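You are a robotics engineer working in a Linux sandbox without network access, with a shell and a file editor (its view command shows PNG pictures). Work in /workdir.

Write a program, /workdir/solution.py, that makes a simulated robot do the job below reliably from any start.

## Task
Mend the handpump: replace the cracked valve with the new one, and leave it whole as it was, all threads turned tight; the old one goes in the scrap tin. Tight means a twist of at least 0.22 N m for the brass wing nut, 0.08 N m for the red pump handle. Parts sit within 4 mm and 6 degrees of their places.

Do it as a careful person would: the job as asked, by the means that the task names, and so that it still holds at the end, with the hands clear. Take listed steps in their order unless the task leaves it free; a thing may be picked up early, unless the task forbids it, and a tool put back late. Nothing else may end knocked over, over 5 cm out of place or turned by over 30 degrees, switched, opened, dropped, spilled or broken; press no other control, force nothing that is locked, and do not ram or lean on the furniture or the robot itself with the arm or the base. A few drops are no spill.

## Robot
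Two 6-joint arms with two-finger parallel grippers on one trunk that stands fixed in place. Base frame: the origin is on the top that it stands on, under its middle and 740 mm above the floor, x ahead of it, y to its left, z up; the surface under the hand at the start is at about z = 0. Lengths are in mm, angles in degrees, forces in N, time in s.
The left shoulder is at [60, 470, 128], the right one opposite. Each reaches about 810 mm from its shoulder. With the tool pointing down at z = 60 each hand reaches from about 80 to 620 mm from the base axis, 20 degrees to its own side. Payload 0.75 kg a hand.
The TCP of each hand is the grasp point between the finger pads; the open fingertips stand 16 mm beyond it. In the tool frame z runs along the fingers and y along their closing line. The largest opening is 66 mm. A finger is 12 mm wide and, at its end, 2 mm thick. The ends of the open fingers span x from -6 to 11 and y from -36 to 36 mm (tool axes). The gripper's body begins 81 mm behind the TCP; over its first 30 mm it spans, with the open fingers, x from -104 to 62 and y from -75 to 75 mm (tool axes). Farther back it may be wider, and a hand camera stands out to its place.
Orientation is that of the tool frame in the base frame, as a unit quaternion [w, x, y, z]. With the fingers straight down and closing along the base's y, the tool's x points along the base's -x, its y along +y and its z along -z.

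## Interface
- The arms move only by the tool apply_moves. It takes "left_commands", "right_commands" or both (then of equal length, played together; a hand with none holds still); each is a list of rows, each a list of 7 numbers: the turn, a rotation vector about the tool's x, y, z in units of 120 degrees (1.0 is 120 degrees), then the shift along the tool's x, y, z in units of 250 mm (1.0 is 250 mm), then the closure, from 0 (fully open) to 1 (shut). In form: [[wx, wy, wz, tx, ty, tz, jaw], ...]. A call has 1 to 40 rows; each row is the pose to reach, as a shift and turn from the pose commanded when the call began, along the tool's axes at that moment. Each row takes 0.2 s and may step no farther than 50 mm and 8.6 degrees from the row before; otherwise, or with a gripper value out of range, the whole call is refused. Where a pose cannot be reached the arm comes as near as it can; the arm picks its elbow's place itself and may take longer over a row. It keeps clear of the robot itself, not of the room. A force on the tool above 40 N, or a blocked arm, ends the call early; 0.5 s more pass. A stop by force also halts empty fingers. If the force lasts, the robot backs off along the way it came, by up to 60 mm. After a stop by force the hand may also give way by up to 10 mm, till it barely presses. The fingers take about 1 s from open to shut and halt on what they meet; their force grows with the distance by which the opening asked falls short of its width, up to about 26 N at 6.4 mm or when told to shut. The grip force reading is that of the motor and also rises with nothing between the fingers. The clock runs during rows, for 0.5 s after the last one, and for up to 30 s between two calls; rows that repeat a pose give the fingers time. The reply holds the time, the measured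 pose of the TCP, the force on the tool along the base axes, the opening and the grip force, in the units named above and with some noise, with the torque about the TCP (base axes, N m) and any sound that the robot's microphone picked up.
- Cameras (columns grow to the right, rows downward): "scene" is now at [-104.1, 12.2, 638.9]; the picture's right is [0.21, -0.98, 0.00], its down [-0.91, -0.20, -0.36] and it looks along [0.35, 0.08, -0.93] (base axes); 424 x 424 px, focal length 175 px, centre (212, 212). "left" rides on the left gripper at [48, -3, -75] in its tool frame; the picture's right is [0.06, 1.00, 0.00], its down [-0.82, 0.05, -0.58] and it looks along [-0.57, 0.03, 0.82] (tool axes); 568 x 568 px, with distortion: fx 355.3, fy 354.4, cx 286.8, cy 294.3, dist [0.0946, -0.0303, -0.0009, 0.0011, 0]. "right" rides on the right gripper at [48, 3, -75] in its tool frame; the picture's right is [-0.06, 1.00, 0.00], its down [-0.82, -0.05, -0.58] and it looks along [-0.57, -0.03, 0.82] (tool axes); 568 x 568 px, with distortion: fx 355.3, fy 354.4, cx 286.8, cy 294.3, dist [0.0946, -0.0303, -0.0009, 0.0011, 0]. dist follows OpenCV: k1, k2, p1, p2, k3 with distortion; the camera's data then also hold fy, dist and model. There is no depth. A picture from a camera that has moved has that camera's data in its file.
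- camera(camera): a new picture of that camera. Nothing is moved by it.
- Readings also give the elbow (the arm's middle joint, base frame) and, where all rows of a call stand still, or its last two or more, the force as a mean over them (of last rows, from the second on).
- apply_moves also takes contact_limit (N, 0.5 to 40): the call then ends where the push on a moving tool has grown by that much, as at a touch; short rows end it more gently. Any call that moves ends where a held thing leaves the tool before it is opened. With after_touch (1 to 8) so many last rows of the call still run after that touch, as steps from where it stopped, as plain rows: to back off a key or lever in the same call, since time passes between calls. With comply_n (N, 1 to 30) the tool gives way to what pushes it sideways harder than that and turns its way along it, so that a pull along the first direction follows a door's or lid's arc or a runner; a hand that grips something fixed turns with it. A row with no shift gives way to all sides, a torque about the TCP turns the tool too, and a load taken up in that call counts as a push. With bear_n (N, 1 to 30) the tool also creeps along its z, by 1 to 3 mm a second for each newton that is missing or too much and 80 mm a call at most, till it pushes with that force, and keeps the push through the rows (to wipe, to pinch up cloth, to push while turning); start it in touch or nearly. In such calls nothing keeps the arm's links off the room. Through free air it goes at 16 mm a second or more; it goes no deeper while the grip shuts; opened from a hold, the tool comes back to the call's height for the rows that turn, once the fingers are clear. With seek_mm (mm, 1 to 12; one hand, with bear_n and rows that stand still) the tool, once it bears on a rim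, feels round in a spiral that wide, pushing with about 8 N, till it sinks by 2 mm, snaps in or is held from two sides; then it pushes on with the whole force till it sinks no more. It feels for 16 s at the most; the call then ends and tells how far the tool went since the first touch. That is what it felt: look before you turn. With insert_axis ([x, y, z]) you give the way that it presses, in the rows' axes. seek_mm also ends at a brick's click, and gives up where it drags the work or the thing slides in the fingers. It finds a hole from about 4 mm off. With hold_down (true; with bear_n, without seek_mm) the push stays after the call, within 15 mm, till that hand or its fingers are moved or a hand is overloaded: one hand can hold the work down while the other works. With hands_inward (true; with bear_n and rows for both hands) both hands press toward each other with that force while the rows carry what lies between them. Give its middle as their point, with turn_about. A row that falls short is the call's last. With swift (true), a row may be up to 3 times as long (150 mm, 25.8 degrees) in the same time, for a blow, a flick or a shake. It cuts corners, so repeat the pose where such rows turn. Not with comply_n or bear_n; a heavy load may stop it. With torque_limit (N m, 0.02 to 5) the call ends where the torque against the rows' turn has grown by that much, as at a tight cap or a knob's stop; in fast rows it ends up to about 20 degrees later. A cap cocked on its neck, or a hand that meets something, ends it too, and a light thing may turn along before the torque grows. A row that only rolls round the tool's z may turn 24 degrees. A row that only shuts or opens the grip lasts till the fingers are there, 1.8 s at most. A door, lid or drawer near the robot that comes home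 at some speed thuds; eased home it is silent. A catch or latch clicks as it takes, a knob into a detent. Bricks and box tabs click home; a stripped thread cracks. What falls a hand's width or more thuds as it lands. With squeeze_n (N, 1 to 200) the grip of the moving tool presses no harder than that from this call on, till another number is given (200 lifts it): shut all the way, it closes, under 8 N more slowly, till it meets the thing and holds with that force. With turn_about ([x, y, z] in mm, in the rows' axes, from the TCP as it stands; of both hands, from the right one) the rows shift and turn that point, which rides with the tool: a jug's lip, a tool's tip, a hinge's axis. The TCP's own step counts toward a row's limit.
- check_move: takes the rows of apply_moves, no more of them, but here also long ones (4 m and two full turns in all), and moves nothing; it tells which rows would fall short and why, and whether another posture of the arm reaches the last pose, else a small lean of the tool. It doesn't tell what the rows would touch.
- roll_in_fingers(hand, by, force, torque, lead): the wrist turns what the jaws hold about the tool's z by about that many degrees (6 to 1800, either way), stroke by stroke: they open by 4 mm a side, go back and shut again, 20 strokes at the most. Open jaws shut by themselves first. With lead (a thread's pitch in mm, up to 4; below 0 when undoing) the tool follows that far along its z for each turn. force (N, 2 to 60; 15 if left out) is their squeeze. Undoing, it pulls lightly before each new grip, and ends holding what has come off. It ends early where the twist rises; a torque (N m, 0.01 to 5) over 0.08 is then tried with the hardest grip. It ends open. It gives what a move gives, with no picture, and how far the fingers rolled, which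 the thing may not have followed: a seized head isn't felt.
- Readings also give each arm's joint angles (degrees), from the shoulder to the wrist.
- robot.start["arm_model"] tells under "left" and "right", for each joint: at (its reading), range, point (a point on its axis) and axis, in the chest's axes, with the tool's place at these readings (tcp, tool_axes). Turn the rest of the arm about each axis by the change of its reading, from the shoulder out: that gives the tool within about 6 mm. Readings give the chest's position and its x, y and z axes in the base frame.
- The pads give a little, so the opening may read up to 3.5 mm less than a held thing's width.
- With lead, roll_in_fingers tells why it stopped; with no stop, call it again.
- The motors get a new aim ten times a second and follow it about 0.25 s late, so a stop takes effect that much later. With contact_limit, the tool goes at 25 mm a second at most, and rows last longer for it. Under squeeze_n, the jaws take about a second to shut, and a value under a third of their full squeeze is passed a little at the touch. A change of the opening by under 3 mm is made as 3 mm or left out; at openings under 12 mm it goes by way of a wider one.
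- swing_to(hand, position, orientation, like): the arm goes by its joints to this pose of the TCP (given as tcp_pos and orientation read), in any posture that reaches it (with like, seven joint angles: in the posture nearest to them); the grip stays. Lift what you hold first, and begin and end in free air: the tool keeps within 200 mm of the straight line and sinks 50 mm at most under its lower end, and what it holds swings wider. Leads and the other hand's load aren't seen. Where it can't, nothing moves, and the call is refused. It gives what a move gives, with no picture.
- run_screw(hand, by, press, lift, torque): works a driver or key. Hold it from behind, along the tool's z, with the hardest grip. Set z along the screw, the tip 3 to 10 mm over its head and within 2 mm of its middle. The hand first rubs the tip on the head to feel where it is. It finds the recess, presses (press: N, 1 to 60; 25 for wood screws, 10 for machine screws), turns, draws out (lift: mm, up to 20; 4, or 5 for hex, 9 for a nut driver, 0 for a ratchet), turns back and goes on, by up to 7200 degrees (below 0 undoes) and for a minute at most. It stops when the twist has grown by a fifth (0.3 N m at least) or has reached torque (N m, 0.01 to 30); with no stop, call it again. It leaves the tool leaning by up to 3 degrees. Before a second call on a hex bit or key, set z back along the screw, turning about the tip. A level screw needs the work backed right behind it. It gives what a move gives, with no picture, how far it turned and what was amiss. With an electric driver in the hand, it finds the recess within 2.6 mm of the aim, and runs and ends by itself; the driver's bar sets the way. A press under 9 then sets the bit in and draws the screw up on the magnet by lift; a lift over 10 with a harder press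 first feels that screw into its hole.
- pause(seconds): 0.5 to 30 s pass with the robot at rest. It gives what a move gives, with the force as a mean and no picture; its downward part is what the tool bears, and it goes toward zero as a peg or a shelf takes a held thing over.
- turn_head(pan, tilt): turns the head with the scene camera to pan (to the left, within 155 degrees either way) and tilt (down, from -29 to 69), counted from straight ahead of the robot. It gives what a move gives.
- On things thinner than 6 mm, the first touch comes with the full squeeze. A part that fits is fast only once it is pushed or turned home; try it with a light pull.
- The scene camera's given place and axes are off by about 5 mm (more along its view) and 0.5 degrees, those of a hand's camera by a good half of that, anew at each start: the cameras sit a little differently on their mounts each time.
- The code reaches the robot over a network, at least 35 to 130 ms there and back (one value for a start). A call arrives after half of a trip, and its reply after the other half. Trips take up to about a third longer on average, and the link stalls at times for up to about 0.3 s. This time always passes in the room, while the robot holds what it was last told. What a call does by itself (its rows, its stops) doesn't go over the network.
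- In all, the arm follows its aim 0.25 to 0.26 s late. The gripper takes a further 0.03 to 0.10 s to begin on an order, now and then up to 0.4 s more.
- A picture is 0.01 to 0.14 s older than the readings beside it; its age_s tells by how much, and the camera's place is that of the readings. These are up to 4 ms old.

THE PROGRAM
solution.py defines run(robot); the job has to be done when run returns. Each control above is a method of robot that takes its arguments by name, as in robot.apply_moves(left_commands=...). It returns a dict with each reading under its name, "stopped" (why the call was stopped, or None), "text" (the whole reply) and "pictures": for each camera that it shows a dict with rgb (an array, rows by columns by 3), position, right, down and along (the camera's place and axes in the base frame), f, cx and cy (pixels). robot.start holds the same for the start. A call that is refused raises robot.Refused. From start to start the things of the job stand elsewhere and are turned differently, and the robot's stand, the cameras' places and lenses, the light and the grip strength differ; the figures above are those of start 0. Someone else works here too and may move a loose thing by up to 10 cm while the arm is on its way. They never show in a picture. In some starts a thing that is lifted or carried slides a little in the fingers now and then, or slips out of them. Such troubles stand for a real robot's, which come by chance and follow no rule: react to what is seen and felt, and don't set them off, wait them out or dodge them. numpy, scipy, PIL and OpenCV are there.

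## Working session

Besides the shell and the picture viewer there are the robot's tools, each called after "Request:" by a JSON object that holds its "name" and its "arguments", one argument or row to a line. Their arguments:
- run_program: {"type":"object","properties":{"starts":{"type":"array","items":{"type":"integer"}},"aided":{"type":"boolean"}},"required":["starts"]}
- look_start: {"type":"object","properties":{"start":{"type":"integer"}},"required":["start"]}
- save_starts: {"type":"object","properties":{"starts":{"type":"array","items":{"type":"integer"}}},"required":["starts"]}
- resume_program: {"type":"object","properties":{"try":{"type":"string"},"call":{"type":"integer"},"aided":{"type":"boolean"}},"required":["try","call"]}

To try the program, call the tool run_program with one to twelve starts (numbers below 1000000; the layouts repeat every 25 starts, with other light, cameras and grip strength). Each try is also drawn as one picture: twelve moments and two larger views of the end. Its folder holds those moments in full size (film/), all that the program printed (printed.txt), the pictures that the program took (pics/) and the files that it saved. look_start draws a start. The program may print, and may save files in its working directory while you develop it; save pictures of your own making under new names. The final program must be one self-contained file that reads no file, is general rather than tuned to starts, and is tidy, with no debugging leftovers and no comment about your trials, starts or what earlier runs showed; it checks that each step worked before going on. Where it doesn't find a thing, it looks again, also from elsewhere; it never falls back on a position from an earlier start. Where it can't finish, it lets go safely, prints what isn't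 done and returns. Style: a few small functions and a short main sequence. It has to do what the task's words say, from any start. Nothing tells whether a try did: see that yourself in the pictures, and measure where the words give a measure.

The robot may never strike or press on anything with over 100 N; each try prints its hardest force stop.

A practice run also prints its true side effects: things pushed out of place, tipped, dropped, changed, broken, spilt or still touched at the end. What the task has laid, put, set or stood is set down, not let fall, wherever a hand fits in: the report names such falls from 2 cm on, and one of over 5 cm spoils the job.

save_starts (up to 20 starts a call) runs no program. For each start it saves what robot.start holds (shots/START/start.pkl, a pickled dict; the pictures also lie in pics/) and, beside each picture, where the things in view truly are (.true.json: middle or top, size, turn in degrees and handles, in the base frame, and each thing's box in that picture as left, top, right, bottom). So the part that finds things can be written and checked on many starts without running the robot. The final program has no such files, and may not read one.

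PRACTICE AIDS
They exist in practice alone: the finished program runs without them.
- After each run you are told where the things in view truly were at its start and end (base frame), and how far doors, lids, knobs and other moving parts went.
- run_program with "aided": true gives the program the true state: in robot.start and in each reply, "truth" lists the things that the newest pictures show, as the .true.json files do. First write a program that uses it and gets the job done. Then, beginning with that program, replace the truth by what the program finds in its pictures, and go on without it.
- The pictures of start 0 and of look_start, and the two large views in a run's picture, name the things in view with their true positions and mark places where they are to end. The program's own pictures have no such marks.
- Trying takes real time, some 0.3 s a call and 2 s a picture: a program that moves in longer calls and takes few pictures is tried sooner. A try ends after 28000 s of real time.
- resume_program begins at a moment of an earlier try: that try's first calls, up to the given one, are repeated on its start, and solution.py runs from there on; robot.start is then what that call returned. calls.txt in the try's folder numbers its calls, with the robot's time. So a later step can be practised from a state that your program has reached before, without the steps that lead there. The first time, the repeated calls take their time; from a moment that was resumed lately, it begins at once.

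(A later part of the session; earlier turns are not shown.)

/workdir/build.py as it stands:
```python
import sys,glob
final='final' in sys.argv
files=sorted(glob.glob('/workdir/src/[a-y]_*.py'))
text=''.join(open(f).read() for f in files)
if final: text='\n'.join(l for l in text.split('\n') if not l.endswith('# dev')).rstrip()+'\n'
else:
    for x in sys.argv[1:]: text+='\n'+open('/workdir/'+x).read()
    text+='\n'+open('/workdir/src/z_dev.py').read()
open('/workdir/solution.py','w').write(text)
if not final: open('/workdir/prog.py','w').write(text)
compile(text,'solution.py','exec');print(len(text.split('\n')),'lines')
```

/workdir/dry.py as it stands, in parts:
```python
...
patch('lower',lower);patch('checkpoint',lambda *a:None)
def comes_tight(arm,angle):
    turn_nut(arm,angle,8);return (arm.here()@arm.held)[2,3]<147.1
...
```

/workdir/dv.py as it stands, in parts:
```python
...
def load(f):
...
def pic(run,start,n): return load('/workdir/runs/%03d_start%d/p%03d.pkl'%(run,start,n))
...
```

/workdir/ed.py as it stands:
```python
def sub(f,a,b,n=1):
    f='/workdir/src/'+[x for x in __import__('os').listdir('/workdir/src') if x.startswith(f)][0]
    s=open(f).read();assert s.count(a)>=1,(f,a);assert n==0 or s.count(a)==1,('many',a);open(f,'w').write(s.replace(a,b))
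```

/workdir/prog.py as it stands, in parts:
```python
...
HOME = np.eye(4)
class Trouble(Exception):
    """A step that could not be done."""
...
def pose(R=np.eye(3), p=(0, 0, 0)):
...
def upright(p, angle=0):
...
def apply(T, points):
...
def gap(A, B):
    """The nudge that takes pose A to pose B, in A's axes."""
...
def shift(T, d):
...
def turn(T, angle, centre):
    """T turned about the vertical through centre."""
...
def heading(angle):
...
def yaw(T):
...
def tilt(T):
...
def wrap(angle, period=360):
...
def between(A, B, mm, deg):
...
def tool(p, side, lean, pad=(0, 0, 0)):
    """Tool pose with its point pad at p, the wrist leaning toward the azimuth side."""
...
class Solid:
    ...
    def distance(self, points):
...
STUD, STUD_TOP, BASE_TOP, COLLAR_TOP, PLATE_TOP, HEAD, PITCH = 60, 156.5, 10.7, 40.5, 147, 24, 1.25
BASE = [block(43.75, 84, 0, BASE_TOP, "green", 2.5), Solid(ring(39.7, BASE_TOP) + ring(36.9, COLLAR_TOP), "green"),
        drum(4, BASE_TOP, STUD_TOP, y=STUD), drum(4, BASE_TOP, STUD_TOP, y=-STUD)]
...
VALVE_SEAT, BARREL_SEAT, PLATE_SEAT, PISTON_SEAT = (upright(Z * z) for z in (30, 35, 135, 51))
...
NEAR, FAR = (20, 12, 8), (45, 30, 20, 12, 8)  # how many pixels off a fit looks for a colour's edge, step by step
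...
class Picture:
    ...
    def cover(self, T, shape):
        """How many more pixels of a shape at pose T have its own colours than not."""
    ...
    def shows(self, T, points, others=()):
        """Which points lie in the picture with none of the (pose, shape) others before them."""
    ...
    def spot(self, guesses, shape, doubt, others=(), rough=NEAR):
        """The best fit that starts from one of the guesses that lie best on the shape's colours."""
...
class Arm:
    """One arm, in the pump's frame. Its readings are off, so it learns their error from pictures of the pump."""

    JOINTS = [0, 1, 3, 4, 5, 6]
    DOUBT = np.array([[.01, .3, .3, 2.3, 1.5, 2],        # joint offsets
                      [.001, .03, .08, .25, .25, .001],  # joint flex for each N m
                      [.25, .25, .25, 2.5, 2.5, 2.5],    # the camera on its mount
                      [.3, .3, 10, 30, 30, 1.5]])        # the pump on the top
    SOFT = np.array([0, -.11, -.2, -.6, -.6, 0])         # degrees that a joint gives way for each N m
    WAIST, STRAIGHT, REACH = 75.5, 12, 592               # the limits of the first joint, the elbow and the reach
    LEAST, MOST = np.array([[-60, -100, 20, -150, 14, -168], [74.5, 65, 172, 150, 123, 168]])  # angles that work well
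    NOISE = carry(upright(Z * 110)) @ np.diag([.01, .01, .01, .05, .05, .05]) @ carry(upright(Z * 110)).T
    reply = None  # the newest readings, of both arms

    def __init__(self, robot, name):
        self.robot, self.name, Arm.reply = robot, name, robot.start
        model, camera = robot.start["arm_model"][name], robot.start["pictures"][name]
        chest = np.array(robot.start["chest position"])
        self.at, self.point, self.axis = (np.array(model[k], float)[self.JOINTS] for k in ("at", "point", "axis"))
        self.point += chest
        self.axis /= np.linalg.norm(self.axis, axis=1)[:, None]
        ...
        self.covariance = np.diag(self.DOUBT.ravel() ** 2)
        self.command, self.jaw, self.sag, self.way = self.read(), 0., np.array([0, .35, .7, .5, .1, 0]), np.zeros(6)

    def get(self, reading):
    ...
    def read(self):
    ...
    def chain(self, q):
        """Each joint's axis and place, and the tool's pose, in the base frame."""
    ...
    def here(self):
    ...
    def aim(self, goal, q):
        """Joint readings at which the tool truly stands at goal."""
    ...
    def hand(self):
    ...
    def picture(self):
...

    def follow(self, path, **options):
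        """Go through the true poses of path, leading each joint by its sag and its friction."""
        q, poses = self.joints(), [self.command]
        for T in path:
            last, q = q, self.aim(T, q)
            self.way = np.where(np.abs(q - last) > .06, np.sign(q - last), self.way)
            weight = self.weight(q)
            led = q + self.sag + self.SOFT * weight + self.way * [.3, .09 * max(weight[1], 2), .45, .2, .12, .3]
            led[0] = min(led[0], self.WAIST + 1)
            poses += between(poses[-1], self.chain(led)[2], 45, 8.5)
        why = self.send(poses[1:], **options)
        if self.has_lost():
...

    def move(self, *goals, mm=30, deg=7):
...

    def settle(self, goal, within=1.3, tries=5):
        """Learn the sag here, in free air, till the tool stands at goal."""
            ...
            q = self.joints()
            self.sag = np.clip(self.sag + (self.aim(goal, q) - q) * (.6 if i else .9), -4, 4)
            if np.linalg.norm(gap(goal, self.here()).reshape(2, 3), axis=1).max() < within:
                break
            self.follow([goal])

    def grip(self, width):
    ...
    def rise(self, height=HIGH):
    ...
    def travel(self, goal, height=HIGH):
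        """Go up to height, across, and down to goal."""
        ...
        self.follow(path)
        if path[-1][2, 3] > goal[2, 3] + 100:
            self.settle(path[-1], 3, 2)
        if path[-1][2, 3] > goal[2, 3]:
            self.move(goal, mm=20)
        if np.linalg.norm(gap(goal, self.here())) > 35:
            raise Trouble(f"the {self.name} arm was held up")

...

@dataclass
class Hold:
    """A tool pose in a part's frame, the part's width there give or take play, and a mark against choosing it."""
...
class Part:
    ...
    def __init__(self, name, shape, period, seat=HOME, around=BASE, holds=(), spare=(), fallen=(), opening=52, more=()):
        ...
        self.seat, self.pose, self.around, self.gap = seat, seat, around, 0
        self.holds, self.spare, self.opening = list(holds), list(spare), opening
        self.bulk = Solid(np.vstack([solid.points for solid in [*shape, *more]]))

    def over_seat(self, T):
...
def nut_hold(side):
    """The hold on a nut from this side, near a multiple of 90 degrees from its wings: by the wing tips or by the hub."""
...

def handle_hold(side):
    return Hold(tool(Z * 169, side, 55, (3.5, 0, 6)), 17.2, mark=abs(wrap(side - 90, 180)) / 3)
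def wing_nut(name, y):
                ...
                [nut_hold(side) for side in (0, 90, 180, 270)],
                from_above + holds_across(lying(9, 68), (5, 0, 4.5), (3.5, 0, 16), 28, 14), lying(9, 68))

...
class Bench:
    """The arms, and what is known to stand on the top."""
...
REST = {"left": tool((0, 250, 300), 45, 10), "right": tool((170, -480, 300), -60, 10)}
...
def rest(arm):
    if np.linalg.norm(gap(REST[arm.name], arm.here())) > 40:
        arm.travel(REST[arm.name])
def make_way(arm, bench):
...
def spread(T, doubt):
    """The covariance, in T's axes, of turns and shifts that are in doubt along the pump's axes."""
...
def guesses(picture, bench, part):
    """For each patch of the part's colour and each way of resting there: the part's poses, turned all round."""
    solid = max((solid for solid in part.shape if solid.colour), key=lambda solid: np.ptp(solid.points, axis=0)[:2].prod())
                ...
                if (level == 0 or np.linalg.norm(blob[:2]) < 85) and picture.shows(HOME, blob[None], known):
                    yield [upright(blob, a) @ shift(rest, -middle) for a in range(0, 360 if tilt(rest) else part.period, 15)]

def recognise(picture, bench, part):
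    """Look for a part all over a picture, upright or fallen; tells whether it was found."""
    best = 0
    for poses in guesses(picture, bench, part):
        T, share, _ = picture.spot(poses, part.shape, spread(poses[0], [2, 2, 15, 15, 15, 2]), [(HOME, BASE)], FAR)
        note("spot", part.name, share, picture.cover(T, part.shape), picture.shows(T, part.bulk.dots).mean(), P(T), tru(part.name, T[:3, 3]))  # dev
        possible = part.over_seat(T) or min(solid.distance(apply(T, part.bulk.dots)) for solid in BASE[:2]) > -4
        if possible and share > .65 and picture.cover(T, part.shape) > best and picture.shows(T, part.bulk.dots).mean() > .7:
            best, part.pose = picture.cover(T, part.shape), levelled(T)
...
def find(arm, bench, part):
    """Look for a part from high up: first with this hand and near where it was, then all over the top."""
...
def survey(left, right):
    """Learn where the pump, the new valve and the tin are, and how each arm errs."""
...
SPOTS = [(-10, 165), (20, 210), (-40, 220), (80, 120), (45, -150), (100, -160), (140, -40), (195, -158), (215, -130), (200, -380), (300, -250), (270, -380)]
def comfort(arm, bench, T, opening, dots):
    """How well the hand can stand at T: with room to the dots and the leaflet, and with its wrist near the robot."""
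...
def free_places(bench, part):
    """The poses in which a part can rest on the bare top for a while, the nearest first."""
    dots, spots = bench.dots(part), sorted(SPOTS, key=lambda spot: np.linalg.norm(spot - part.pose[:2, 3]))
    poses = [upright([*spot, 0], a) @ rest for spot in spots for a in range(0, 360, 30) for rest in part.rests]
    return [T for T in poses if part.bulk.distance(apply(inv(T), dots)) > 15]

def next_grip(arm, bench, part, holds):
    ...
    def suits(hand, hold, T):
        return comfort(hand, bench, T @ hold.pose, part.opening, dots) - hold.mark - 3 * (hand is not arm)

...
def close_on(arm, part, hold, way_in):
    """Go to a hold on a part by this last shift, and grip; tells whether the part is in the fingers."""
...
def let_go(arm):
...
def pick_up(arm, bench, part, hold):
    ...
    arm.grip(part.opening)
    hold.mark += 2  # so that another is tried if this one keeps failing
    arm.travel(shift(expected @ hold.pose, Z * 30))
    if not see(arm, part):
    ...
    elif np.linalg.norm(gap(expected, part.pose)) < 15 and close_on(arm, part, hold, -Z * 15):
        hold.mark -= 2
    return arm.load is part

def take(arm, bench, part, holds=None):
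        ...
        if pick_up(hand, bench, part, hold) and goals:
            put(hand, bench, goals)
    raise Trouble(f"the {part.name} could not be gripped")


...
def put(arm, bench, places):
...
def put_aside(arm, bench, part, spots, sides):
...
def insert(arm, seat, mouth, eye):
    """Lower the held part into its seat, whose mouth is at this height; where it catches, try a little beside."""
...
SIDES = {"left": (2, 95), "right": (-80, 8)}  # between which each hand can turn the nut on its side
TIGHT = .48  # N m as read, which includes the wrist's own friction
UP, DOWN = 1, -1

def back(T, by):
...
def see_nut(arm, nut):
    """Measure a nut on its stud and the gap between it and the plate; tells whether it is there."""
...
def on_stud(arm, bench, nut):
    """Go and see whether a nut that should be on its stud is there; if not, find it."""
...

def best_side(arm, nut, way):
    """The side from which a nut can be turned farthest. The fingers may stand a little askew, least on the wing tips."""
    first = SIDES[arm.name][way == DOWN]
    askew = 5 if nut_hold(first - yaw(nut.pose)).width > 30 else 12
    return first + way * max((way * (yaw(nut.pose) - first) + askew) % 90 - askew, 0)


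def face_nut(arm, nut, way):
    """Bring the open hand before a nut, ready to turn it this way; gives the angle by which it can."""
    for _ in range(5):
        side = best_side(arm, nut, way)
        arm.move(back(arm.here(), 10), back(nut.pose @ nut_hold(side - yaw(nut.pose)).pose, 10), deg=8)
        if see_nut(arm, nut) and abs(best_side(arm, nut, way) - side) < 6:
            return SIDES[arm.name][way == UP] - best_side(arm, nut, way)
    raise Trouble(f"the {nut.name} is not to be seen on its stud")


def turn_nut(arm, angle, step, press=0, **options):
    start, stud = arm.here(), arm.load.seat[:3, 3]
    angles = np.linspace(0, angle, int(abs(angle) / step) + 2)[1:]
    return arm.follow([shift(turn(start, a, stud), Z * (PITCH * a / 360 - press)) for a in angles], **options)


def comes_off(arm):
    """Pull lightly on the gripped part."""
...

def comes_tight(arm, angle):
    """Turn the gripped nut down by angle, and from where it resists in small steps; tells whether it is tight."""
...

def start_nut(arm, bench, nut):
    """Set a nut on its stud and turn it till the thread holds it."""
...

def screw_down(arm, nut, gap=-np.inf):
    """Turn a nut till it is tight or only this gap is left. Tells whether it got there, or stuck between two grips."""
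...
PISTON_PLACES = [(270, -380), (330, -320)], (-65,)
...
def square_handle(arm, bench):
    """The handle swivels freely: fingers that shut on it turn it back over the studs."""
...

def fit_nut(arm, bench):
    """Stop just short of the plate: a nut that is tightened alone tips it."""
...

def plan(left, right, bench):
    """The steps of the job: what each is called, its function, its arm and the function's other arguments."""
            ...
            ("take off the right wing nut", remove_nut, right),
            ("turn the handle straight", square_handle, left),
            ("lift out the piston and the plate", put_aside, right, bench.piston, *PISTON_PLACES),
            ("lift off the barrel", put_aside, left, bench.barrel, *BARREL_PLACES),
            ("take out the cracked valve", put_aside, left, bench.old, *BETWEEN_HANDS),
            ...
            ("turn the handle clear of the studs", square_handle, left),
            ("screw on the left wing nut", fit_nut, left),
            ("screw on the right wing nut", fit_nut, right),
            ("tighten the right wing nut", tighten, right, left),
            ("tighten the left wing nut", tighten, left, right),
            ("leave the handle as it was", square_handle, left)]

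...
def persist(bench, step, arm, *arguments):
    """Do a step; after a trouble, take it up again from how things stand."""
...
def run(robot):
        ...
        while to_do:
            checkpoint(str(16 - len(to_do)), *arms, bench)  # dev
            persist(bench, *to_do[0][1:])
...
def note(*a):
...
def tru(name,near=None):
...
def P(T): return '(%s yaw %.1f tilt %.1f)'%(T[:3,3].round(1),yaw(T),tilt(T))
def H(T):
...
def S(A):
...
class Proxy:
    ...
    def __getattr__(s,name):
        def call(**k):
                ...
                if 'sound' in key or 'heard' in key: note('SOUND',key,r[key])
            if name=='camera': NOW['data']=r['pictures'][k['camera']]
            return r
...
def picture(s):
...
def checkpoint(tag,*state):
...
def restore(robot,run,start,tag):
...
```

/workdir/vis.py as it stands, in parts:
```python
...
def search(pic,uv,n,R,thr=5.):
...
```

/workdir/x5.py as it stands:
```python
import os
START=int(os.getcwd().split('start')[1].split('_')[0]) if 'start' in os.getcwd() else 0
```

```bash
cd /workdir; grep -n "CHECKPOINT" runs/031_start9/log.txt | tr '\n' ' '; echo; ./lg 31 9 "take|place|STOP|TROUBLE|GAVE|found|CHECK" 200 b3 zz | head -36;  ./lg 31 9 "." 220 b2 b3 | grep -v "PIC\|spot\|down" | head
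```

```text
422: 897.9 c638 CHECKPOINT b0 449: 936.6 c663 CHECKPOINT b1 495:1083.4 c788 CHECKPOINT b2 510:1117.2 c812 CHECKPOINT b3 547:1221.1 c913 CHECKPOINT b4 570:1265.5 c946 CHECKPOINT b5 593:1313.9 c979 CHECKPOINT b6 616:1362.7 c1012 CHECKPOINT b7 
1117.2 c812 CHECKPOINT b3
1117.2 c813 take barrel right -8.99 26 p[132.8 -198.7 36.9] side -69 lean 45
1135.4 c827 place barrel 12.00 ([215. -130. 0.] yaw 60.0 t0.0) p[209.9 -124.4 49.7] side 135 lean 45
1160.7 c883 TROUBLE no hand can get at the barrel p[-8. 255.7 304.4] side 62 lean 13 F[0.4, -2.2, -0.3] w65.9/0.1
1183.2 c886 take barrel left 19.45 0 p[220.9 -135.6 99.6] side 118 lean 21
1190.5 c889 TROUBLE the left arm was held up p[212.4 -143.5 165.1] side 115 lean 26 F[-0.2, 1.2, -0.1] w65.9/0.1
1190.5 c890 take barrel left 17.45 0 p[220.9 -135.6 99.6] side 118 lean 21
1196.8 c894 TROUBLE the left arm was held up p[211.2 -144.7 166.2] side 115 lean 26 F[-0.1, 0.6, 1.1] w65.9/0.1
1196.8 c895 take barrel left 15.45 0 p[220.9 -135.6 99.6] side 118 lean 21
1203.0 c899 TROUBLE the left arm was held up p[211.3 -143.3 165.5] side 115 lean 25 F[0.0, -0.5, 0.3] w65.9/0.1
1203.0 c900 take barrel left 13.45 0 p[220.9 -135.6 99.6] side 118 lean 21
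1209.2 c904 TROUBLE the left arm was held up p[212. -145.1 166.7] side 115 lean 25 F[-0.4, 0.0, 0.9] w65.9/0.0
1209.2 c905 take barrel left 11.45 0 p[220.9 -135.6 99.6] side 118 lean 21
1215.7 c909 TROUBLE the left arm was held up p[212.7 -144.5 165.1] side 116 lean 26 F[-0.1, -0.3, 0.6] w65.9/0.1
1215.7 c909 GAVE UP the left arm was held up
1221.1 c913 found barrel ([223.8 -133.2 -0.3] yaw 76.5 t0.0) T[barrel [216, -157, 50] yaw -14.0 t0 z [0.0, 100.0]]
1221.1 c913 CHECKPOINT b4
1221.1 c914 take barrel left 9.56 0 p[224. -133.5 99.4] side 131 lean 21
1227.4 c917 TROUBLE the left arm was held up p[214.4 -142.3 165.5] side 126 lean 25 F[0.5, 0.4, 1.6] w65.9/0.0
1227.4 c918 take barrel left 7.56 0 p[224. -133.5 99.4] side 131 lean 21
1233.7 c922 TROUBLE the left arm was held up p[212.8 -143.5 165.2] side 126 lean 25 F[-0.2, 0.2, 1.6] w65.9/0.0
1233.7 c923 take barrel left 5.56 0 p[224. -133.5 99.4] side 131 lean 21
1240.3 c927 TROUBLE the left arm was held up p[215.3 -142.4 164.4] side 126 lean 25 F[-0.1, -0.3, 0.4] w65.9/0.0
1240.3 c928 take barrel left 3.56 0 p[224. -133.5 99.4] side 131 lean 21
1246.8 c932 TROUBLE the left arm was held up p[213.9 -142.3 164.5] side 127 lean 25 F[0.5, -0.9, 0.7] w65.9/0.1
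1246.8 c933 take barrel left 1.56 0 p[224. -133.5 99.4] side 131 lean 21
1253.1 c937 TROUBLE the left arm was held up p[214.3 -143.3 165.6] side 126 lean 25 F[0.8, 0.3, 1.7] w65.9/0.1
1253.1 c938 take barrel left -0.44 0 p[224. -133.5 99.4] side 131 lean 21
1260.2 c942 TROUBLE the left arm was held up p[213.1 -144.5 165. ] side 126 lean 25 F[-0.1, -0.2, 1.3] w65.9/0.1
1260.2 c942 GAVE UP the left arm was held up
1265.5 c946 found barrel ([224. -132.8 -0.1] yaw 76.3 t0.0) T[barrel [216, -157, 50] yaw -14.0 t0 z [0.0, 100.0]]
1265.5 c946 CHECKPOINT b5
1265.5 c947 take barrel left -2.45 0 p[224.3 -133.1 99.6] side 131 lean 21
1272.7 c950 TROUBLE the left arm was held up p[215.9 -142.3 166.5] side 126 lean 25 F[-0.5, 1.0, 1.4] w65.9/0.1
1272.7 c951 take barrel left -4.45 0 p[224.3 -133.1 99.6] side 131 lean 21
1280.1 c955 TROUBLE the left arm was held up p[214.9 -142.4 166.2] side 126 lean 25 F[-0.5, 0.2, 1.4] w65.9/0.1
1083.4 c788 CHECKPOINT b2
1083.4 c789 take barrel left 20.53 0 p[110.8 -106.2 99.2] side 116 lean 21
1092.0 c796 see barrel 0.76 [-0.33 -0.16 -0.15 -0.35 0.39 0.02] ([110.1 -105.9 -0.5] yaw 61.1 t0.4) T[barrel [97, -128, 50] yaw -29.0 t0 z [0.0, 100.0]]
1097.7 c801 grip barrel 57 [0.1 0.06 0.14 0.82 0.09 0.69] p[109.6 -107.2 99.4] side 116 lean 21 F[-0.5, 2.5, 2.1] M[0.08, 0.15, -0.03] w57.6/33.0 T[barrel [97, -128, 50] yaw -29.0 t0 z [0.0, 100.0]]
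1109.5 c807 STOP left hand out of reach, approached as far as the arm can p[98.2 -98.8 105.6] side 110 lean 51 F[1.8, -3.0, -6.0] M[0.18, 0.0, 0.01] w57.4/32.8 T[barrel [89, -134, 62] yaw -32.0 t16 z [-1.0, 126.0]]
1117.2 c812 found barrel ([115. -152.9 28.7] yaw 111.1 t90.0) T[barrel [110, -208, 22] yaw 21.0 t90 z [-20.0, 65.0]]
```

```bash
cd /workdir; cat > t_tq.py <<'E'
import re,glob,numpy as np
for r in (30,31):
  for f in sorted(glob.glob('runs/%03d_start*/log.txt'%r)):
    gapv=0;cur=None;res={};tur={};ck=''
    for l in open(f):
        if ' gap ' in l: gapv=float(l.split()[-1])
        elif ' grip ' in l and 'nut' in l:
            cur=l.split()[3][0];s0=int(re.search(r'side (\S+)',l)[1]);n=0
        elif '  tighten' in l and gapv>2:
            n+=1
            if n>2: res.setdefault(cur,[]).append((int(re.search(r'side (\S+)',l)[1]),float(re.search(r'M\[.*, (\S+)\] w',l)[1])))
        elif ' turned ' in l and gapv>2:
            s=int(re.search(r'side (\S+)',l)[1])
            if s<s0-40: tur.setdefault(cur,[]).append(float(re.search(r'M\[.*, (\S+)\] w',l)[1]))
    o=''
    for k in 'lr':
        if k in tur: o+=' %s end %.2f±%.2f'%(k,np.mean(tur[k]),np.std(tur[k]))
        if k in res:
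            a=np.array(res[k]);lo,hi={'l':(2,95),'r':(-80,8)}[k];b=np.clip((a[:,0]-lo)*3//(hi-lo),0,2)
            o+=' steps '+'/'.join('%.2f'%a[b==i,1].mean() if (b==i).any() else '-' for i in range(3))+' sd %.3f n%d'%(a[:,1].std(),len(a))
    if o: print(f[5:-8],o)
E
python3 t_tq.py
```

```text
031_start1  l end 0.07±0.03 r end 0.03±0.04
031_start10  l end 0.08±0.02 r end 0.04±0.03
031_start17  r end 0.08±0.03
031_start2  l end 0.08±0.02 r end 0.04±0.02
031_start21  l end 0.09±0.03 r end 0.04±0.03
031_start23  l end 0.10±0.02 r end 0.03±0.02
031_start3  r end 0.04±0.01
031_start4  l end 0.08±0.02 r end 0.03±0.03
```

```bash
cd /workdir; cat > t_h.py <<'E'
from pl import *
P_=pickle.load(open('runs/031_start9/paths.pk','rb'))
for p in P_:
    if 764<=p[1]<=770 or 884<=p[1]<=894: print(p[0][0],p[1],len(p[3]),H(p[3][0]),'->',H(p[3][-1]),'| at',H(p[4]),'q',p[5].round(),'cmd',p[7].round(),str(p[-1])[:30])
E
python3 t_h.py; sed -n '/c886/,/c890/p' runs/031_start9/calls.txt | head -3; sed -n 884,892p runs/031_start9/calls.txt | cut -c1-160
```

```text
l 766 16 p[ 13.8 226.7 295.9] side 62 lean 11 -> p[ 218.7 -135.   209.6] side 113 lean 21 | at p[ 218.8 -136.1  222.4] side 115 lean 23 q [61. 39. 35.  1. 83. -2.] cmd [61. 39. 35.  1. 83. -2.] None
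l 767 5 p[ 218.8 -135.9  203.9] side 115 lean 22 -> p[ 218.7 -135.   130.1] side 113 lean 21 | at p[ 216.4 -139.   141.5] side 115 lean 22 q [61. 36. 55.  1. 66. -3.] cmd [61. 36. 56.  2. 66. -3.] None
l 769 1 p[ 221.1 -131.4  114.4] side 113 lean 21 -> p[ 221.1 -131.4  114.4] side 113 lean 21 | at p[ 225.9 -131.9  123.6] side 115 lean 22 q [60. 36. 58.  2. 63. -4.] cmd [60. 36. 59.  2. 62. -5.] None
l 770 1 p[ 221.1 -131.4  114.4] side 113 lean 21 -> p[ 221.1 -131.4  114.4] side 113 lean 21 | at p[ 219.6 -131.   114.6] side 112 lean 21 q [60. 37. 59.  3. 63. -5.] cmd [61. 37. 59.  3. 63. -5.] None
r 884 7 p[ 213.3 -123.8  106.4] side 137 lean 46 -> p[ 213.3 -123.8  194.8] side 137 lean 46 | at p[ 215.6 -125.8  202.6] side 138 lean 46 q [ 72.  45.  37. -49. 112. -74.] cmd [ 72.  45.  35. -49. 112. -75.] None
r 885 14 p[ 210.2 -149.3  249.7] side 137 lean 42 -> p[ 170. -480.  300.] side -60 lean 10 | at p[ 167.7 -479.3  305.5] side -71 lean 9 q [  10.  -19.   96.    7.  104. -107.] cmd [  10.  -19.   95.    7.  105. -107.] None
l 888 17 p[  5.3 232.9 294.1] side 67 lean 14 -> p[ 220.9 -135.6  207.1] side 118 lean 21 | at p[ 210.1 -138.8  243.4] side 115 lean 25 q [62. 36. 36.  1. 82.  2.] cmd [62. 39. 35.  0. 82.  3.] None
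l 889 6 p[ 211.9 -138.3  224.5] side 116 lean 25 -> p[ 220.9 -135.6  129.6] side 118 lean 21 | at p[ 212.4 -143.5  165.1] side 115 lean 26 q [62. 34. 55.  1. 65.  2.] cmd [61. 36. 55.  0. 66.  3.] None
l 891 5 p[ 212.4 -143.5  179.3] side 115 lean 26 -> p[ 212.4 -143.5  235.7] side 115 lean 26 | at p[ 201.9 -143.2  271.8] side 114 lean 30 q [63. 33. 37.  2. 79.  3.] cmd [62. 37. 35.  1. 81.  3.] None
l 893 5 p[ 205.7 -141.6  262. ] side 114 lean 28 -> p[ 220.9 -135.6  207.1] side 118 lean 21 | at p[ 209.3 -140.2  245.6] side 115 lean 26 q [62. 36. 36.  1. 82.  3.] cmd [61. 39. 35.  0. 83.  3.] None
l 894 6 p[ 211.3 -139.5  226.3] side 115 lean 25 -> p[ 220.9 -135.6  129.6] side 118 lean 21 | at p[ 211.2 -144.7  166.2] side 115 lean 26 q [62. 34. 55.  1. 65.  2.] cmd [61. 36. 55.  0. 66.  2.] None
884 1179.5 s apply_moves
885 1183.2 s apply_moves
886 1183.3 s check_move
887 1184.2 s apply_moves
888 1188.4 s apply_moves
889 1190.5 s apply_moves
890 1190.6 s check_move
891 1192.4 s apply_moves
892 1193.2 s apply_moves
```

```bash
cd /workdir; cp -r src bak/src_031; ./lg 31 5 "take|STOP|TROUBLE|PIC|spot|see|grip" 190 3 4 | head -24; cat dv.py | head -30
```

```text
943.0 c668 take piston right 12.22 0 p[-0.1 -4.2 225.7] side -66 lean 55
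949.1 c672 PIC 108 right
949.1 c672 see piston 0.85 [0. -0.09 0.2 2.58 2.11 0.43] ([1.3 0.5 50.8] yaw -0.4 t0.1) T[piston [0, 0, 130] yaw -91.0 t0 z [51.0, 210.0]]
953.4 c676 grip piston 17.20 [-0.16 -0.2 -0.05 -0.16 -1.3 0.91] p[3.9 -0.7 224.9] side -65 lean 55 F[0.6, 0.3, 1.4] M[-0.04, -0.06, 0.02] w17.3/32.9 T[piston [1, 2, 131] yaw -66.0 t1 z [50.0
957.9 c678 STOP  15 (right hand): the held thing left the tool p[6. -0.2 349.1] side -66 lean 55 F[-0.4, 1.6, 1.6] M[-0.03, 0.0, 0.02] w0.0/23.7 T[piston [2, 1, 130] yaw -59.0 t0 z [51.0, 21
957.9 c678 TROUBLE the piston slipped from the right hand p[6. -0.2 349.1] side -66 lean 55 F[-0.4, 1.6, 1.6] M[-0.03, 0.0, 0.02] w0.0/23.7
963.2 c682 PIC 109 right
966.3 c685 PIC 110 right
968.9 c688 PIC 111 right
973.2 c692 PIC 112 left
973.2 c692 spot piston 0.35 2419.12 0.66 ([-11.7 -85.8 0.1] yaw 29.6 t0.7) T[piston [2, 1, 130] yaw -59.0 t0 z [51.0, 210.0]]
973.2 c692 spot piston 0.33 2504.24 0.66 ([-10.8 -63.6 10.9] yaw 29.4 t0.6) T[piston [2, 1, 130] yaw -59.0 t0 z [51.0, 210.0]]
973.2 c692 spot piston 0.47 1845.95 0.57 ([1.4 1.2 51. ] yaw 28.6 t0.4) T[piston [2, 1, 130] yaw -59.0 t0 z [51.0, 210.0]]
976.9 c695 PIC 113 left
976.9 c695 spot piston 0.26 -482.29 0.68 ([-37.4 -70.4 0.2] yaw 134.8 t0.6) T[piston [2, 1, 130] yaw -59.0 t0 z [51.0, 210.0]]
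976.9 c695 spot piston 0.29 -769.63 0.67 ([-19.7 -51.5 10.8] yaw 130.9 t0.5) T[piston [2, 1, 130] yaw -59.0 t0 z [51.0, 210.0]]
976.9 c695 spot piston 0.26 -2782.50 0.65 ([12.4 -21.4 51. ] yaw 121.4 t0.6) T[piston [2, 1, 130] yaw -59.0 t0 z [51.0, 210.0]]
983.0 c699 PIC 114 right
987.1 c702 PIC 115 left
991.2 c705 PIC 116 right
997.3 c709 PIC 117 left
997.3 c709 spot piston 0.15 12276.65 0.54 ([-31.1 -1.2 0. ] yaw 44.0 t0.6) T[piston [2, 1, 130] yaw -59.0 t0 z [51.0, 210.0]]
997.3 c709 spot piston 0.25 12961.31 0.49 ([-31. 2.6 10.6] yaw 30.7 t0.1) T[piston [2, 1, 130] yaw -59.0 t0 z [51.0, 210.0]]
997.3 c709 spot piston 0.41 11299.12 0.61 ([1.3 0.2 49.7] yaw 30.8 t0.2) T[piston [2, 1, 130] yaw -59.0 t0 z [51.0, 210.0]]
# offline helpers
from prog import *
import prog,pickle,glob,os
prog.LOG[0]=open('/dev/null','w')
def load(f):
    d=pickle.load(open(f,'rb'));p=Picture(d['data'],d['place'],[(d['tool'],fingers(d['width']))],d['gains']);p.rgb=d['data']['rgb'];p.d=d;p.tag=f.split('/')[-2][4:]+' '+f[-7:-4];return p
def pic(run,start,n): return load('/workdir/runs/%03d_start%d/p%03d.pkl'%(run,start,n))
def draw(p,items=(),k=1.,flip=True,crop=None,text=None):
    im=cv2.resize(p.rgb[:,:,::-1],None,fx=k,fy=k,interpolation=cv2.INTER_CUBIC if k>1 else cv2.INTER_AREA)
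    for n,(T,shape) in enumerate(items):
        Q,_,_=p.outline(T,shape,[it for j,it in enumerate(items) if j!=n],step=5/k)
        for u in p.pixels(T,Q): cv2.circle(im,tuple((((u+.5)*k-.5)*16).astype(int)),12,[(255,0,255),(255,255,0),(0,255,255)][n%3],-1,cv2.LINE_AA,4)
    if crop is not None:
        c,h=crop;c=(np.array(c)*k).astype(int);h=int(round(h*k));im=cv2.copyMakeBorder(im,h,h,h,h,0);c=c.clip(0,len(im)-2*h);im=im[c[1]:c[1]+2*h,c[0]:c[0]+2*h]
    im=np.ascontiguousarray(im[::-1,::-1] if flip else im);cv2.putText(im,p.tag if text is None else text,(4,16),0,.5,(0,255,255),1);return im
def zoom(p,point,mm,items=(),size=320,text=None):
    d=np.linalg.norm(p.place[:3,3]-point);k=size/(mm*355/d);return draw(p,items,k,crop=(p.pixels(HOME,[point])[0],size/2/k),text=text)
def grid(ims,cols,out='/workdir/v/a.png'):
    ims=list(ims);h=max(i.shape[0] for i in ims);w=max(i.shape[1] for i in ims)
    ims=[cv2.copyMakeBorder(i,0,h-i.shape[0],0,w-i.shape[1],0) for i in ims]
    while len(ims)%cols: ims.append(ims[0]*0)
    cv2.imwrite(out,np.vstack([np.hstack(ims[i:i+cols]) for i in range(0,len(ims),cols)]))
def seen(run,start,call,what):
    import re
    L=open('/workdir/runs/%03d_start%d/log.txt'%(run,start)).read().split('\n')
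    i=[k for k,l in enumerate(L) if ' see ' in l and what in l and int(l.split()[1][1:])>=call][0]
    n=int([l for l in L[:i] if ' PIC ' in l][-1].split()[3]);m=re.search(r'\(\[(.*?)\] yaw (\S+)',L[i])
    return pic(run,start,n),upright([float(v) for v in m.group(1).split()],float(m.group(2)))
if __name__=='__main__':
    import sys
```

```bash
cd /workdir; cat > /tmp/e1.py <<'E'
import sys;sys.path.insert(0,'/workdir')
from ed import sub
# --- looking
sub('f','''    """For each patch of the part's colour and each way of resting there: the part's poses, turned all round."""''',
 '''    """For each patch of the part's colour and each way of resting there: its poses, turned all round, and what hides it."""''')
sub('f','''                    yield [upright(blob, a) @ shift(rest, -middle) for a in range(0, 360 if tilt(rest) else part.period, 15)]''',
'''                    poses = [upright(blob, a) @ shift(rest, -middle) for a in range(0, 360 if tilt(rest) else part.period, 15)]
                    yield poses, part.around if level > BASE_TOP else BASE''')
sub('f','''    for poses in guesses(picture, bench, part):
        T, share, _ = picture.spot(poses, part.shape, spread(poses[0], [2, 2, 15, 15, 15, 2]), [(HOME, BASE)], FAR)
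        note("spot", part.name, share, picture.cover(T, part.shape), picture.shows(T, part.bulk.dots).mean(), P(T), tru(part.name, T[:3, 3]))  # dev
        possible = part.over_seat(T) or min(solid.distance(apply(T, part.bulk.dots)) for solid in BASE[:2]) > -4
        if possible and share > .65 and picture.cover(T, part.shape) > best and picture.shows(T, part.bulk.dots).mean() > .7:''',
'''    for poses, around in guesses(picture, bench, part):
        T, share, _ = picture.spot(poses, part.shape, spread(poses[0], [2, 2, 15, 15, 15, 2]), [(HOME, around)], FAR)
        note("spot", part.name, share, picture.cover(T, part.shape), picture.shows(T, part.dots).mean(), P(T), tru(part.name, T[:3, 3]))  # dev
        possible = part.over_seat(T) or min(solid.distance(apply(T, part.dots)) for solid in BASE[:2]) > -4
        if possible and share > .65 and picture.cover(T, part.shape) > best and picture.shows(T, part.dots).mean() > .7:''')
# --- parts
sub('e','@dataclass\nclass Hold','@dataclass(eq=False)\nclass Hold')
sub('e','''        self.holds, self.spare, self.opening = list(holds), list(spare), opening
''','''        self.holds, self.spare, self.missed, self.opening = list(holds), list(spare), [], opening
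        self.dots = np.vstack([solid.dots for solid in shape])
''')
sub('e','''def handle_hold(side):''','''def wing_hold(side):
    """Like the hold on the hub, but with the fingers lying flat above it, on the wings alone."""
    side = round(side / 180) * 180
    return Hold(tool(Z * 15.5 - 17.5 * heading(side), side, 70, (8.5, 0, 16)), 2, 4)


def handle_hold(side):''')
sub('e','(5, 0, 4.5)','(11, 0, 4.5)')
# --- handling
sub('g','''    """The poses in which a part can rest on the bare top for a while, the nearest first."""
    dots, spots = bench.dots(part), sorted(SPOTS, key=lambda spot: np.linalg.norm(spot - part.pose[:2, 3]))
    poses = [upright([*spot, 0], a) @ rest for spot in spots for a in range(0, 360, 30) for rest in part.rests]
''','''    """The poses in which a part can rest for a while elsewhere on the bare top, the nearest first."""
    dots, spots = bench.dots(part), sorted((np.linalg.norm(spot - part.pose[:2, 3]), spot) for spot in SPOTS)
    poses = [upright([*spot, 0], a) @ rest for way, spot in spots if way > 15 for a in range(0, 360, 30) for rest in part.rests]
''')
sub('g','''        return comfort(hand, bench, T @ hold.pose, part.opening, dots) - hold.mark - 3 * (hand is not arm)''',
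'''        against = hold.mark + 3 * (hand is not arm) + 4 * part.missed.count(hold) * (T is part.pose)
        return comfort(hand, bench, T @ hold.pose, part.opening, dots) - against''')
sub('g','''    hold.mark += 2  # so that another is tried if this one keeps failing
''','''    part.missed.append(hold)
''')
sub('g','''        hold.mark -= 2
''','''        part.missed.clear()
''')
sub('g','''            put(hand, bench, goals)
''','''            put(hand, bench, goals)
            rest(hand)
''')
# --- arm
sub('d','''    SOFT = np.array''','''    SAG = np.array([0, .35, .7, .5, .1, 0])              # degrees by which a joint trails its command, at first guess
    SOFT = np.array''')
sub('d','self.read(), 0., np.array([0, .35, .7, .5, .1, 0]), np.zeros(6)','self.read(), 0., self.SAG, np.zeros(6)')
sub('d','''    def follow(self, path, **options):
        """Go through the true poses of path, leading each joint by its sag and its friction."""
''','''    def lead(self, q):
        """The command that brings the joints to q, against their sag and their friction."""
        weight = self.weight(q)
        led = q + self.sag + self.SOFT * weight + self.way * [.3, .09 * max(weight[1], 2), .45, .2, .12, .3]
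        led[0] = min(led[0], self.WAIST + 1)
        return self.chain(led)[2]

    def follow(self, path, **options):
        """Go through the true poses of path; tells why that ended early, if it did."""
''')
sub('d','''            weight = self.weight(q)
            led = q + self.sag + self.SOFT * weight + self.way * [.3, .09 * max(weight[1], 2), .45, .2, .12, .3]
            led[0] = min(led[0], self.WAIST + 1)
            poses += between(poses[-1], self.chain(led)[2], 45, 8.5)
''','''            poses += between(poses[-1], self.lead(q), 45, 8.5)
''')
sub('d','''    def settle(self, goal''','''    def misses(self, goal):
        return np.linalg.norm(gap(goal, self.here()).reshape(2, 3), axis=1).max()

    def settle(self, goal''')
sub('d','''            self.sag = np.clip(self.sag + (self.aim(goal, q) - q) * (.6 if i else .9), -4, 4)
            if np.linalg.norm(gap(goal, self.here()).reshape(2, 3), axis=1).max() < within:
                break
''','''            if self.misses(goal) > 22:  # more than sag: a stop has left the command elsewhere than was thought
                self.sag = self.SAG
                self.command = self.lead(q)
            else:
                self.sag = np.clip(self.sag + (self.aim(goal, q) - q) * (.6 if i else .9), -4, 4)
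            if self.misses(goal) < within:
                break
''')
sub('d','''        if path[-1][2, 3] > goal[2, 3] + 100:
''','''        if path[-1][2, 3] > goal[2, 3] + 100 or self.misses(path[-1]) > 18:
''')
sub('d','''        if np.linalg.norm(gap(goal, self.here())) > 35:''','''        if self.misses(goal) > 35:''')
sub('f','''    if np.linalg.norm(gap(REST[arm.name], arm.here())) > 40:''','''    if arm.misses(REST[arm.name]) > 40:''')
# --- nuts
s=open('/workdir/src/h_nuts.py').read()
s=s.replace('''TIGHT = .48  # N m as read, which includes the wrist's own friction
''','''TIGHT = .38, .32  # N m as read, with the wrist's own friction: the aim, and the least where weak fingers keep slipping
''')
a=s.index('def best_side');b=s.index('def turn_nut')
s=s[:a]+'''def best_side(arm, nut, way):
    """The side from which a nut can be turned farthest. Fingers on the wing tips bite better early than late."""
    first, early = SIDES[arm.name][way == DOWN], 6 * (way == DOWN)
    late = 5 if nut_hold(first - yaw(nut.pose)).width > 30 else 12
    return first + way * max((way * (yaw(nut.pose) - first) + late) % 90 - late - early, 0)


def face_nut(arm, nut, way):
    """Bring the open hand before a nut, ready to turn it this way; gives the side."""
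    for _ in range(5):
        side = best_side(arm, nut, way)
        arm.move(back(arm.here(), 10), back(nut.pose @ nut_hold(side - yaw(nut.pose)).pose, 10), deg=8)
        if see_nut(arm, nut) and abs(best_side(arm, nut, way) - side) < 6:
            return best_side(arm, nut, way)
    raise Trouble(f"the {nut.name} is not to be seen on its stud")


def grip_nut(arm, nut, hold):
    return close_on(arm, nut, hold, 10 * (nut.pose @ hold.pose)[:3, 2])


'''+s[b:]
a=s.index('def comes_tight');b=s.index('def start_nut')
s=s[:a]+'''def stroke_up(arm, nut, side):
    """Grip a nut from this side and turn it up; tells whether it came off and stays in the hand."""
    if grip_nut(arm, nut, nut_hold(side - yaw(nut.pose))):
        with suppress(Slipped):
            turn_nut(arm, SIDES[arm.name][1] - side, 8)
            if nut.pose[2, 3] > STUD_TOP - 4 and comes_off(arm):
                return True
        note("turned", S(arm))  # dev
        let_go(arm)
    return False


def unscrew(arm, nut):
    """Undo a nut; the hand ends holding it, clear of the handle."""
    for _ in range(60):
        if stroke_up(arm, nut, face_nut(arm, nut, UP)):
            return arm.move(back(turn(arm.here(), -45, nut.seat[:3, 3]), 20), mm=8)
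    raise Trouble(f"the {nut.name} does not come off")


'''+s[b:]
a=s.index('def screw_down')
s=s[:a]+'''def comes_tight(arm, angle, tight):
    """Turn the gripped nut down by angle, and from where it resists in small steps; tells whether it is tight."""
    end, twists = yaw(arm.here()) + angle, [0]
    if turn_nut(arm, angle, 8 if arm.load.gap > 1.2 else 2, torque_limit=.15):
        start = arm.here()
        for more in np.arange(0, wrap(end - yaw(start)) - 4, -1.5):
            arm.follow([turn(start, more, arm.load.seat[:3, 3])])
            twists.append(arm.get("torque")[2])
            note("  tighten", more, yaw(arm.here()) - yaw(start), S(arm), tru("nut", start[:3, 3]))  # dev
            if np.mean(twists[-2:]) > tight:
                arm.move(arm.here())
                return True
    return False


def stroke_down(arm, nut, side, tight):
    """Grip a nut from this side and turn it down; tells whether it came tight.

    A hub that resists slips till the wings meet the fingers, and so stays short of where the wing tips can be gripped.
    For that last bit the left hand has room to turn on farther, and the right one to grip the wings themselves."""
    hold, last, done = nut_hold(side - yaw(nut.pose)), SIDES[arm.name][0], False
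    end = last
    if side - last < 40 and hold.width < 30 and nut.gap < 2:
        hold, end = (hold, last - 20) if arm.name == "left" else (wing_hold(side - yaw(nut.pose)), last - 4)
    if grip_nut(arm, nut, hold):
        with suppress(Slipped):
            done = comes_tight(arm, end - side, tight)
        note("turned", S(arm))  # dev
        beyond = wrap(last + 180 - yaw(arm.here()))
        if beyond > 10:  # here open fingers would meet the handle
            arm.grip(24)
            arm.move(turn(arm.here(), beyond, nut.seat[:3, 3]))
        let_go(arm)
    return done and nut.gap < 2


def screw_down(arm, nut, gap):
    """Turn a nut till it is tight or only this gap is left."""
    near = 0
    for _ in range(60):
        side = face_nut(arm, nut, DOWN)
        near += nut.gap < 1
        if nut.gap < gap or stroke_down(arm, nut, side, np.interp(near, (6, 10), TIGHT)):
            return arm.move(back(arm.here(), 10), back(tool(nut.pose[:3, 3] + Z * 22, np.mean(SIDES[arm.name]), 48), 22))
    raise Trouble(f"the {nut.name} does not come tight")

'''
open('/workdir/src/h_nuts.py','w').write(s)
# --- job
s=open('/workdir/src/i_job.py').read()
a=s.index('def fit_nut');b=s.index('def plan(')
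s=s[:a]+'''def remove_piston(arm, bench, other):
    if bench.piston.over_seat(bench.piston.pose):
        make_way(other, bench)
        square_handle(other, bench)
    put_aside(arm, bench, bench.piston, *PISTON_PLACES)


def fit_nut(arm, bench, gap=-np.inf):
    """Screw a nut on till it is tight or only this gap is left: one that is tightened alone tips the plate."""
    nut = bench.nuts[arm.name]
    if not on_stud(arm, bench, nut):
        start_nut(arm, bench, nut)
    screw_down(arm, nut, gap)


'''+s[b:]
s=s.replace('''            ("turn the handle straight", square_handle, left),
            ("lift out the piston and the plate", put_aside, right, bench.piston, *PISTON_PLACES),
''','''            ("lift out the piston and the plate", remove_piston, right, left),
''').replace('''            ("screw on the left wing nut", fit_nut, left),
            ("screw on the right wing nut", fit_nut, right),
            ("tighten the right wing nut", tighten, right, left),
            ("tighten the left wing nut", tighten, left, right),
''','''            ("screw on the left wing nut", fit_nut, left, .75),
            ("screw on and tighten the right wing nut", fit_nut, right),
            ("tighten the left wing nut", fit_nut, left),
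            ("see that the right wing nut is still tight", fit_nut, right),
''').replace('16 - len','15 - len')
open('/workdir/src/i_job.py','w').write(s)
sub('z',"            if name=='camera'","            if NOW['t']>3400: raise TimeoutError('dev time cap')\n            if name=='camera'")
E
python3 /tmp/e1.py && sed -i 's/def comes_tight(arm,angle):/def comes_tight(arm,angle,*a):/; s/,.tighten.):/):/' dry.py && python3 build.py x5.py && cat > t_p5.py <<'E'
from dv import *
import prog
prog.note=lambda *a:print('  ',*[('%.2f'%x if isinstance(x,float) else x) for x in a][:6]) if a[0]=='spot' and a[2]>.45 else None
L,R,b0=restore(None,31,5,'3');b=Bench(L,R)
for p,q in zip(b.parts,b0.parts): p.pose=q.pose
for n in (112,113,115,117,118):
    b.piston.pose=shift(PISTON_SEAT,Z*100);print(n,recognise(pic(31,5,n),b,b.piston),P(b.piston.pose))
E
python3 t_p5.py
```

```text
1444 lines
   spot piston 0.87 1812.73 0.69 ([ 2.3  0.4 50.8] yaw 29.4 tilt 0.4)
112 False ([  0.   0. 151.] yaw -0.0 tilt 0.0)
113 False ([  0.   0. 151.] yaw -0.0 tilt 0.0)
115 False ([  0.   0. 151.] yaw -0.0 tilt 0.0)
   spot piston 0.73 11381.94 0.81 ([ 2.5  1.5 49.3] yaw 30.4 tilt 0.5)
117 True ([ 2.5  1.5 49.3] yaw 30.4 tilt 0.0)
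118 False ([  0.   0. 151.] yaw -0.0 tilt 0.0)
```

```bash
cd /workdir; cat > /tmp/e2.py <<'E'
import sys;sys.path.insert(0,'/workdir')
from ed import sub
sub('f','part.dots).mean() > .7:','part.dots).mean() > .65:')
sub('h','''def turn_nut(arm, angle, step, press=0, **options):
    start, stud = arm.here(), arm.load.seat[:3, 3]
''','''def angle_to(side, T):
    """The turn after which the wrist of a tool at T leans toward this side."""
    return wrap(side + 180 - yaw(T))


def turn_nut(arm, side, step, press=0, **options):
    """Turn the gripped nut along its thread till the wrist leans toward this side."""
    start, stud = arm.here(), arm.load.seat[:3, 3]
    angle = angle_to(side, start)
''')
sub('h','turn_nut(arm, SIDES[arm.name][1] - side, 8)','turn_nut(arm, SIDES[arm.name][1], 8)')
sub('h','turn_nut(arm, first - last + 4, 4, press=4)','turn_nut(arm, first, 4, press=4)')
sub('h','''def comes_tight(arm, angle, tight):
    """Turn the gripped nut down by angle, and from where it resists in small steps; tells whether it is tight."""
    end, twists = yaw(arm.here()) + angle, [0]
    if turn_nut(arm, angle, 8 if arm.load.gap > 1.2 else 2, torque_limit=.15):
        start = arm.here()
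        for more in np.arange(0, wrap(end - yaw(start)) - 4, -1.5):''','''def comes_tight(arm, side, tight):
    """Turn the gripped nut down to this side, from where it resists in small steps; tells whether it is tight."""
    if turn_nut(arm, side, 8 if arm.load.gap > 1.2 else 2, torque_limit=.15):
        start, twists = arm.here(), [0]
        for more in np.arange(0, angle_to(side, start) - 4, -1.5):''')
sub('h','comes_tight(arm, end - side, tight)','comes_tight(arm, end, tight)')
sub('h','beyond = wrap(last + 180 - yaw(arm.here()))','beyond = angle_to(last, arm.here())')
sub('h','''    hold, last, done = nut_hold(side - yaw(nut.pose)), SIDES[arm.name][0], False
    end = last
''','''    last = end = SIDES[arm.name][0]
    hold, done = nut_hold(side - yaw(nut.pose)), False
''')
sub('h','side - last < 40','side - last < 45')
E
python3 /tmp/e2.py && python3 build.py x5.py && LIM=3 ./dr "0 5" "10 21"
```

```text
1450 lines
; rows 3657
5 rows 3762
10 rows 3654
21 rows 3655
l travel/rise/fol new | base 1 s10 [-27, 115, 34] 
```

```bash
cd /workdir; cat > x8.py <<'E'
import os
START=int(os.getcwd().split('start')[1].split('_')[0]) if 'start' in os.getcwd() else 0
def away(arm,nut):
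    arm.move(back(arm.here(), 10), back(tool(nut.pose[:3, 3] + Z * 22, np.mean(SIDES[arm.name]), 48), 22))
def loosen(arm,bench,slow=False):
    nut=bench.nuts[arm.name];on_stud(arm,bench,nut)
    side=face_nut(arm,nut,UP)
    if slow:
        if grip_nut(arm,nut,nut_hold(side-yaw(nut.pose))):
            start=arm.here()
            with suppress(Slipped):
                for more in np.arange(1.5,min(SIDES[arm.name][1]-side,45),1.5):
                    arm.follow([turn(start,more,nut.seat[:3,3])]);note('  tighten',more,yaw(arm.here())-yaw(start),S(arm),tru('nut',start[:3,3]))
            note('turned',S(arm));let_go(arm)
    else:
        stroke_up(arm,nut,side)
        if SIDES[arm.name][1]-side<45: stroke_up(arm,nut,face_nut(arm,nut,UP))
    away(arm,nut)
def guard(bench,*a):
    try: persist(bench,*a)
    except Trouble as t: note('GAVE UP',t)
def tight_test(L,R,b,steps):
    A,B=(L,R) if START in(0,3) else (R,L)
    for k in range(12):
        checkpoint('t%d'%k,L,R,b)
        guard(b,loosen,A);guard(b,fit_nut,B)
        if NOW['t']>800: break
    checkpoint('end',L,R,b)
    guard(b,fit_nut,A);guard(b,fit_nut,B);guard(b,square_handle,L)
    note('STEP breakaway')
    for arm in (A,B): guard(b,loosen,arm,True)
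def nut_test(L,R,b,steps):
    A=L if START==23 else R;nut=b.nuts[A.name];rng=np.random.default_rng(START);guard(b,*steps[A is R][1:])
    for k in range(14):
        if NOW['t']>950: break
        checkpoint('n%d'%k,L,R,b)
        guard(b,take,A,nut)
        if A.load:
            if A is L: A.travel(tool((30,200,35),rng.uniform(-25,70),-5))
            else: A.travel(tool((240,-360,35),rng.uniform(-110,-50),-5))
            A.load=None;A.grip(52);nut.pose=upright(A.here()[:3,3]*[1,1,0]);A.rise()
        with suppress(Trouble): find(A,b,nut)
def short_test(L,R,b,steps):
    for i,s in enumerate(steps[:3]): checkpoint(str(i),L,R,b);guard(b,*s[1:])
full=run
def run(robot):
    test={0:tight_test,3:tight_test,13:tight_test,17:tight_test,23:nut_test,4:nut_test,5:short_test}.get(START)
    if not test: return full(robot)
    L,R=Arm(robot,'left'),Arm(robot,'right');b=survey(L,R);test(L,R,b,plan(L,R,b))
    for arm in (L,R): rest(arm)
E
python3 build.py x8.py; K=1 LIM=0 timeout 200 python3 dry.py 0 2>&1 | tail
```

```text
1498 lines
0 rows 2408
```

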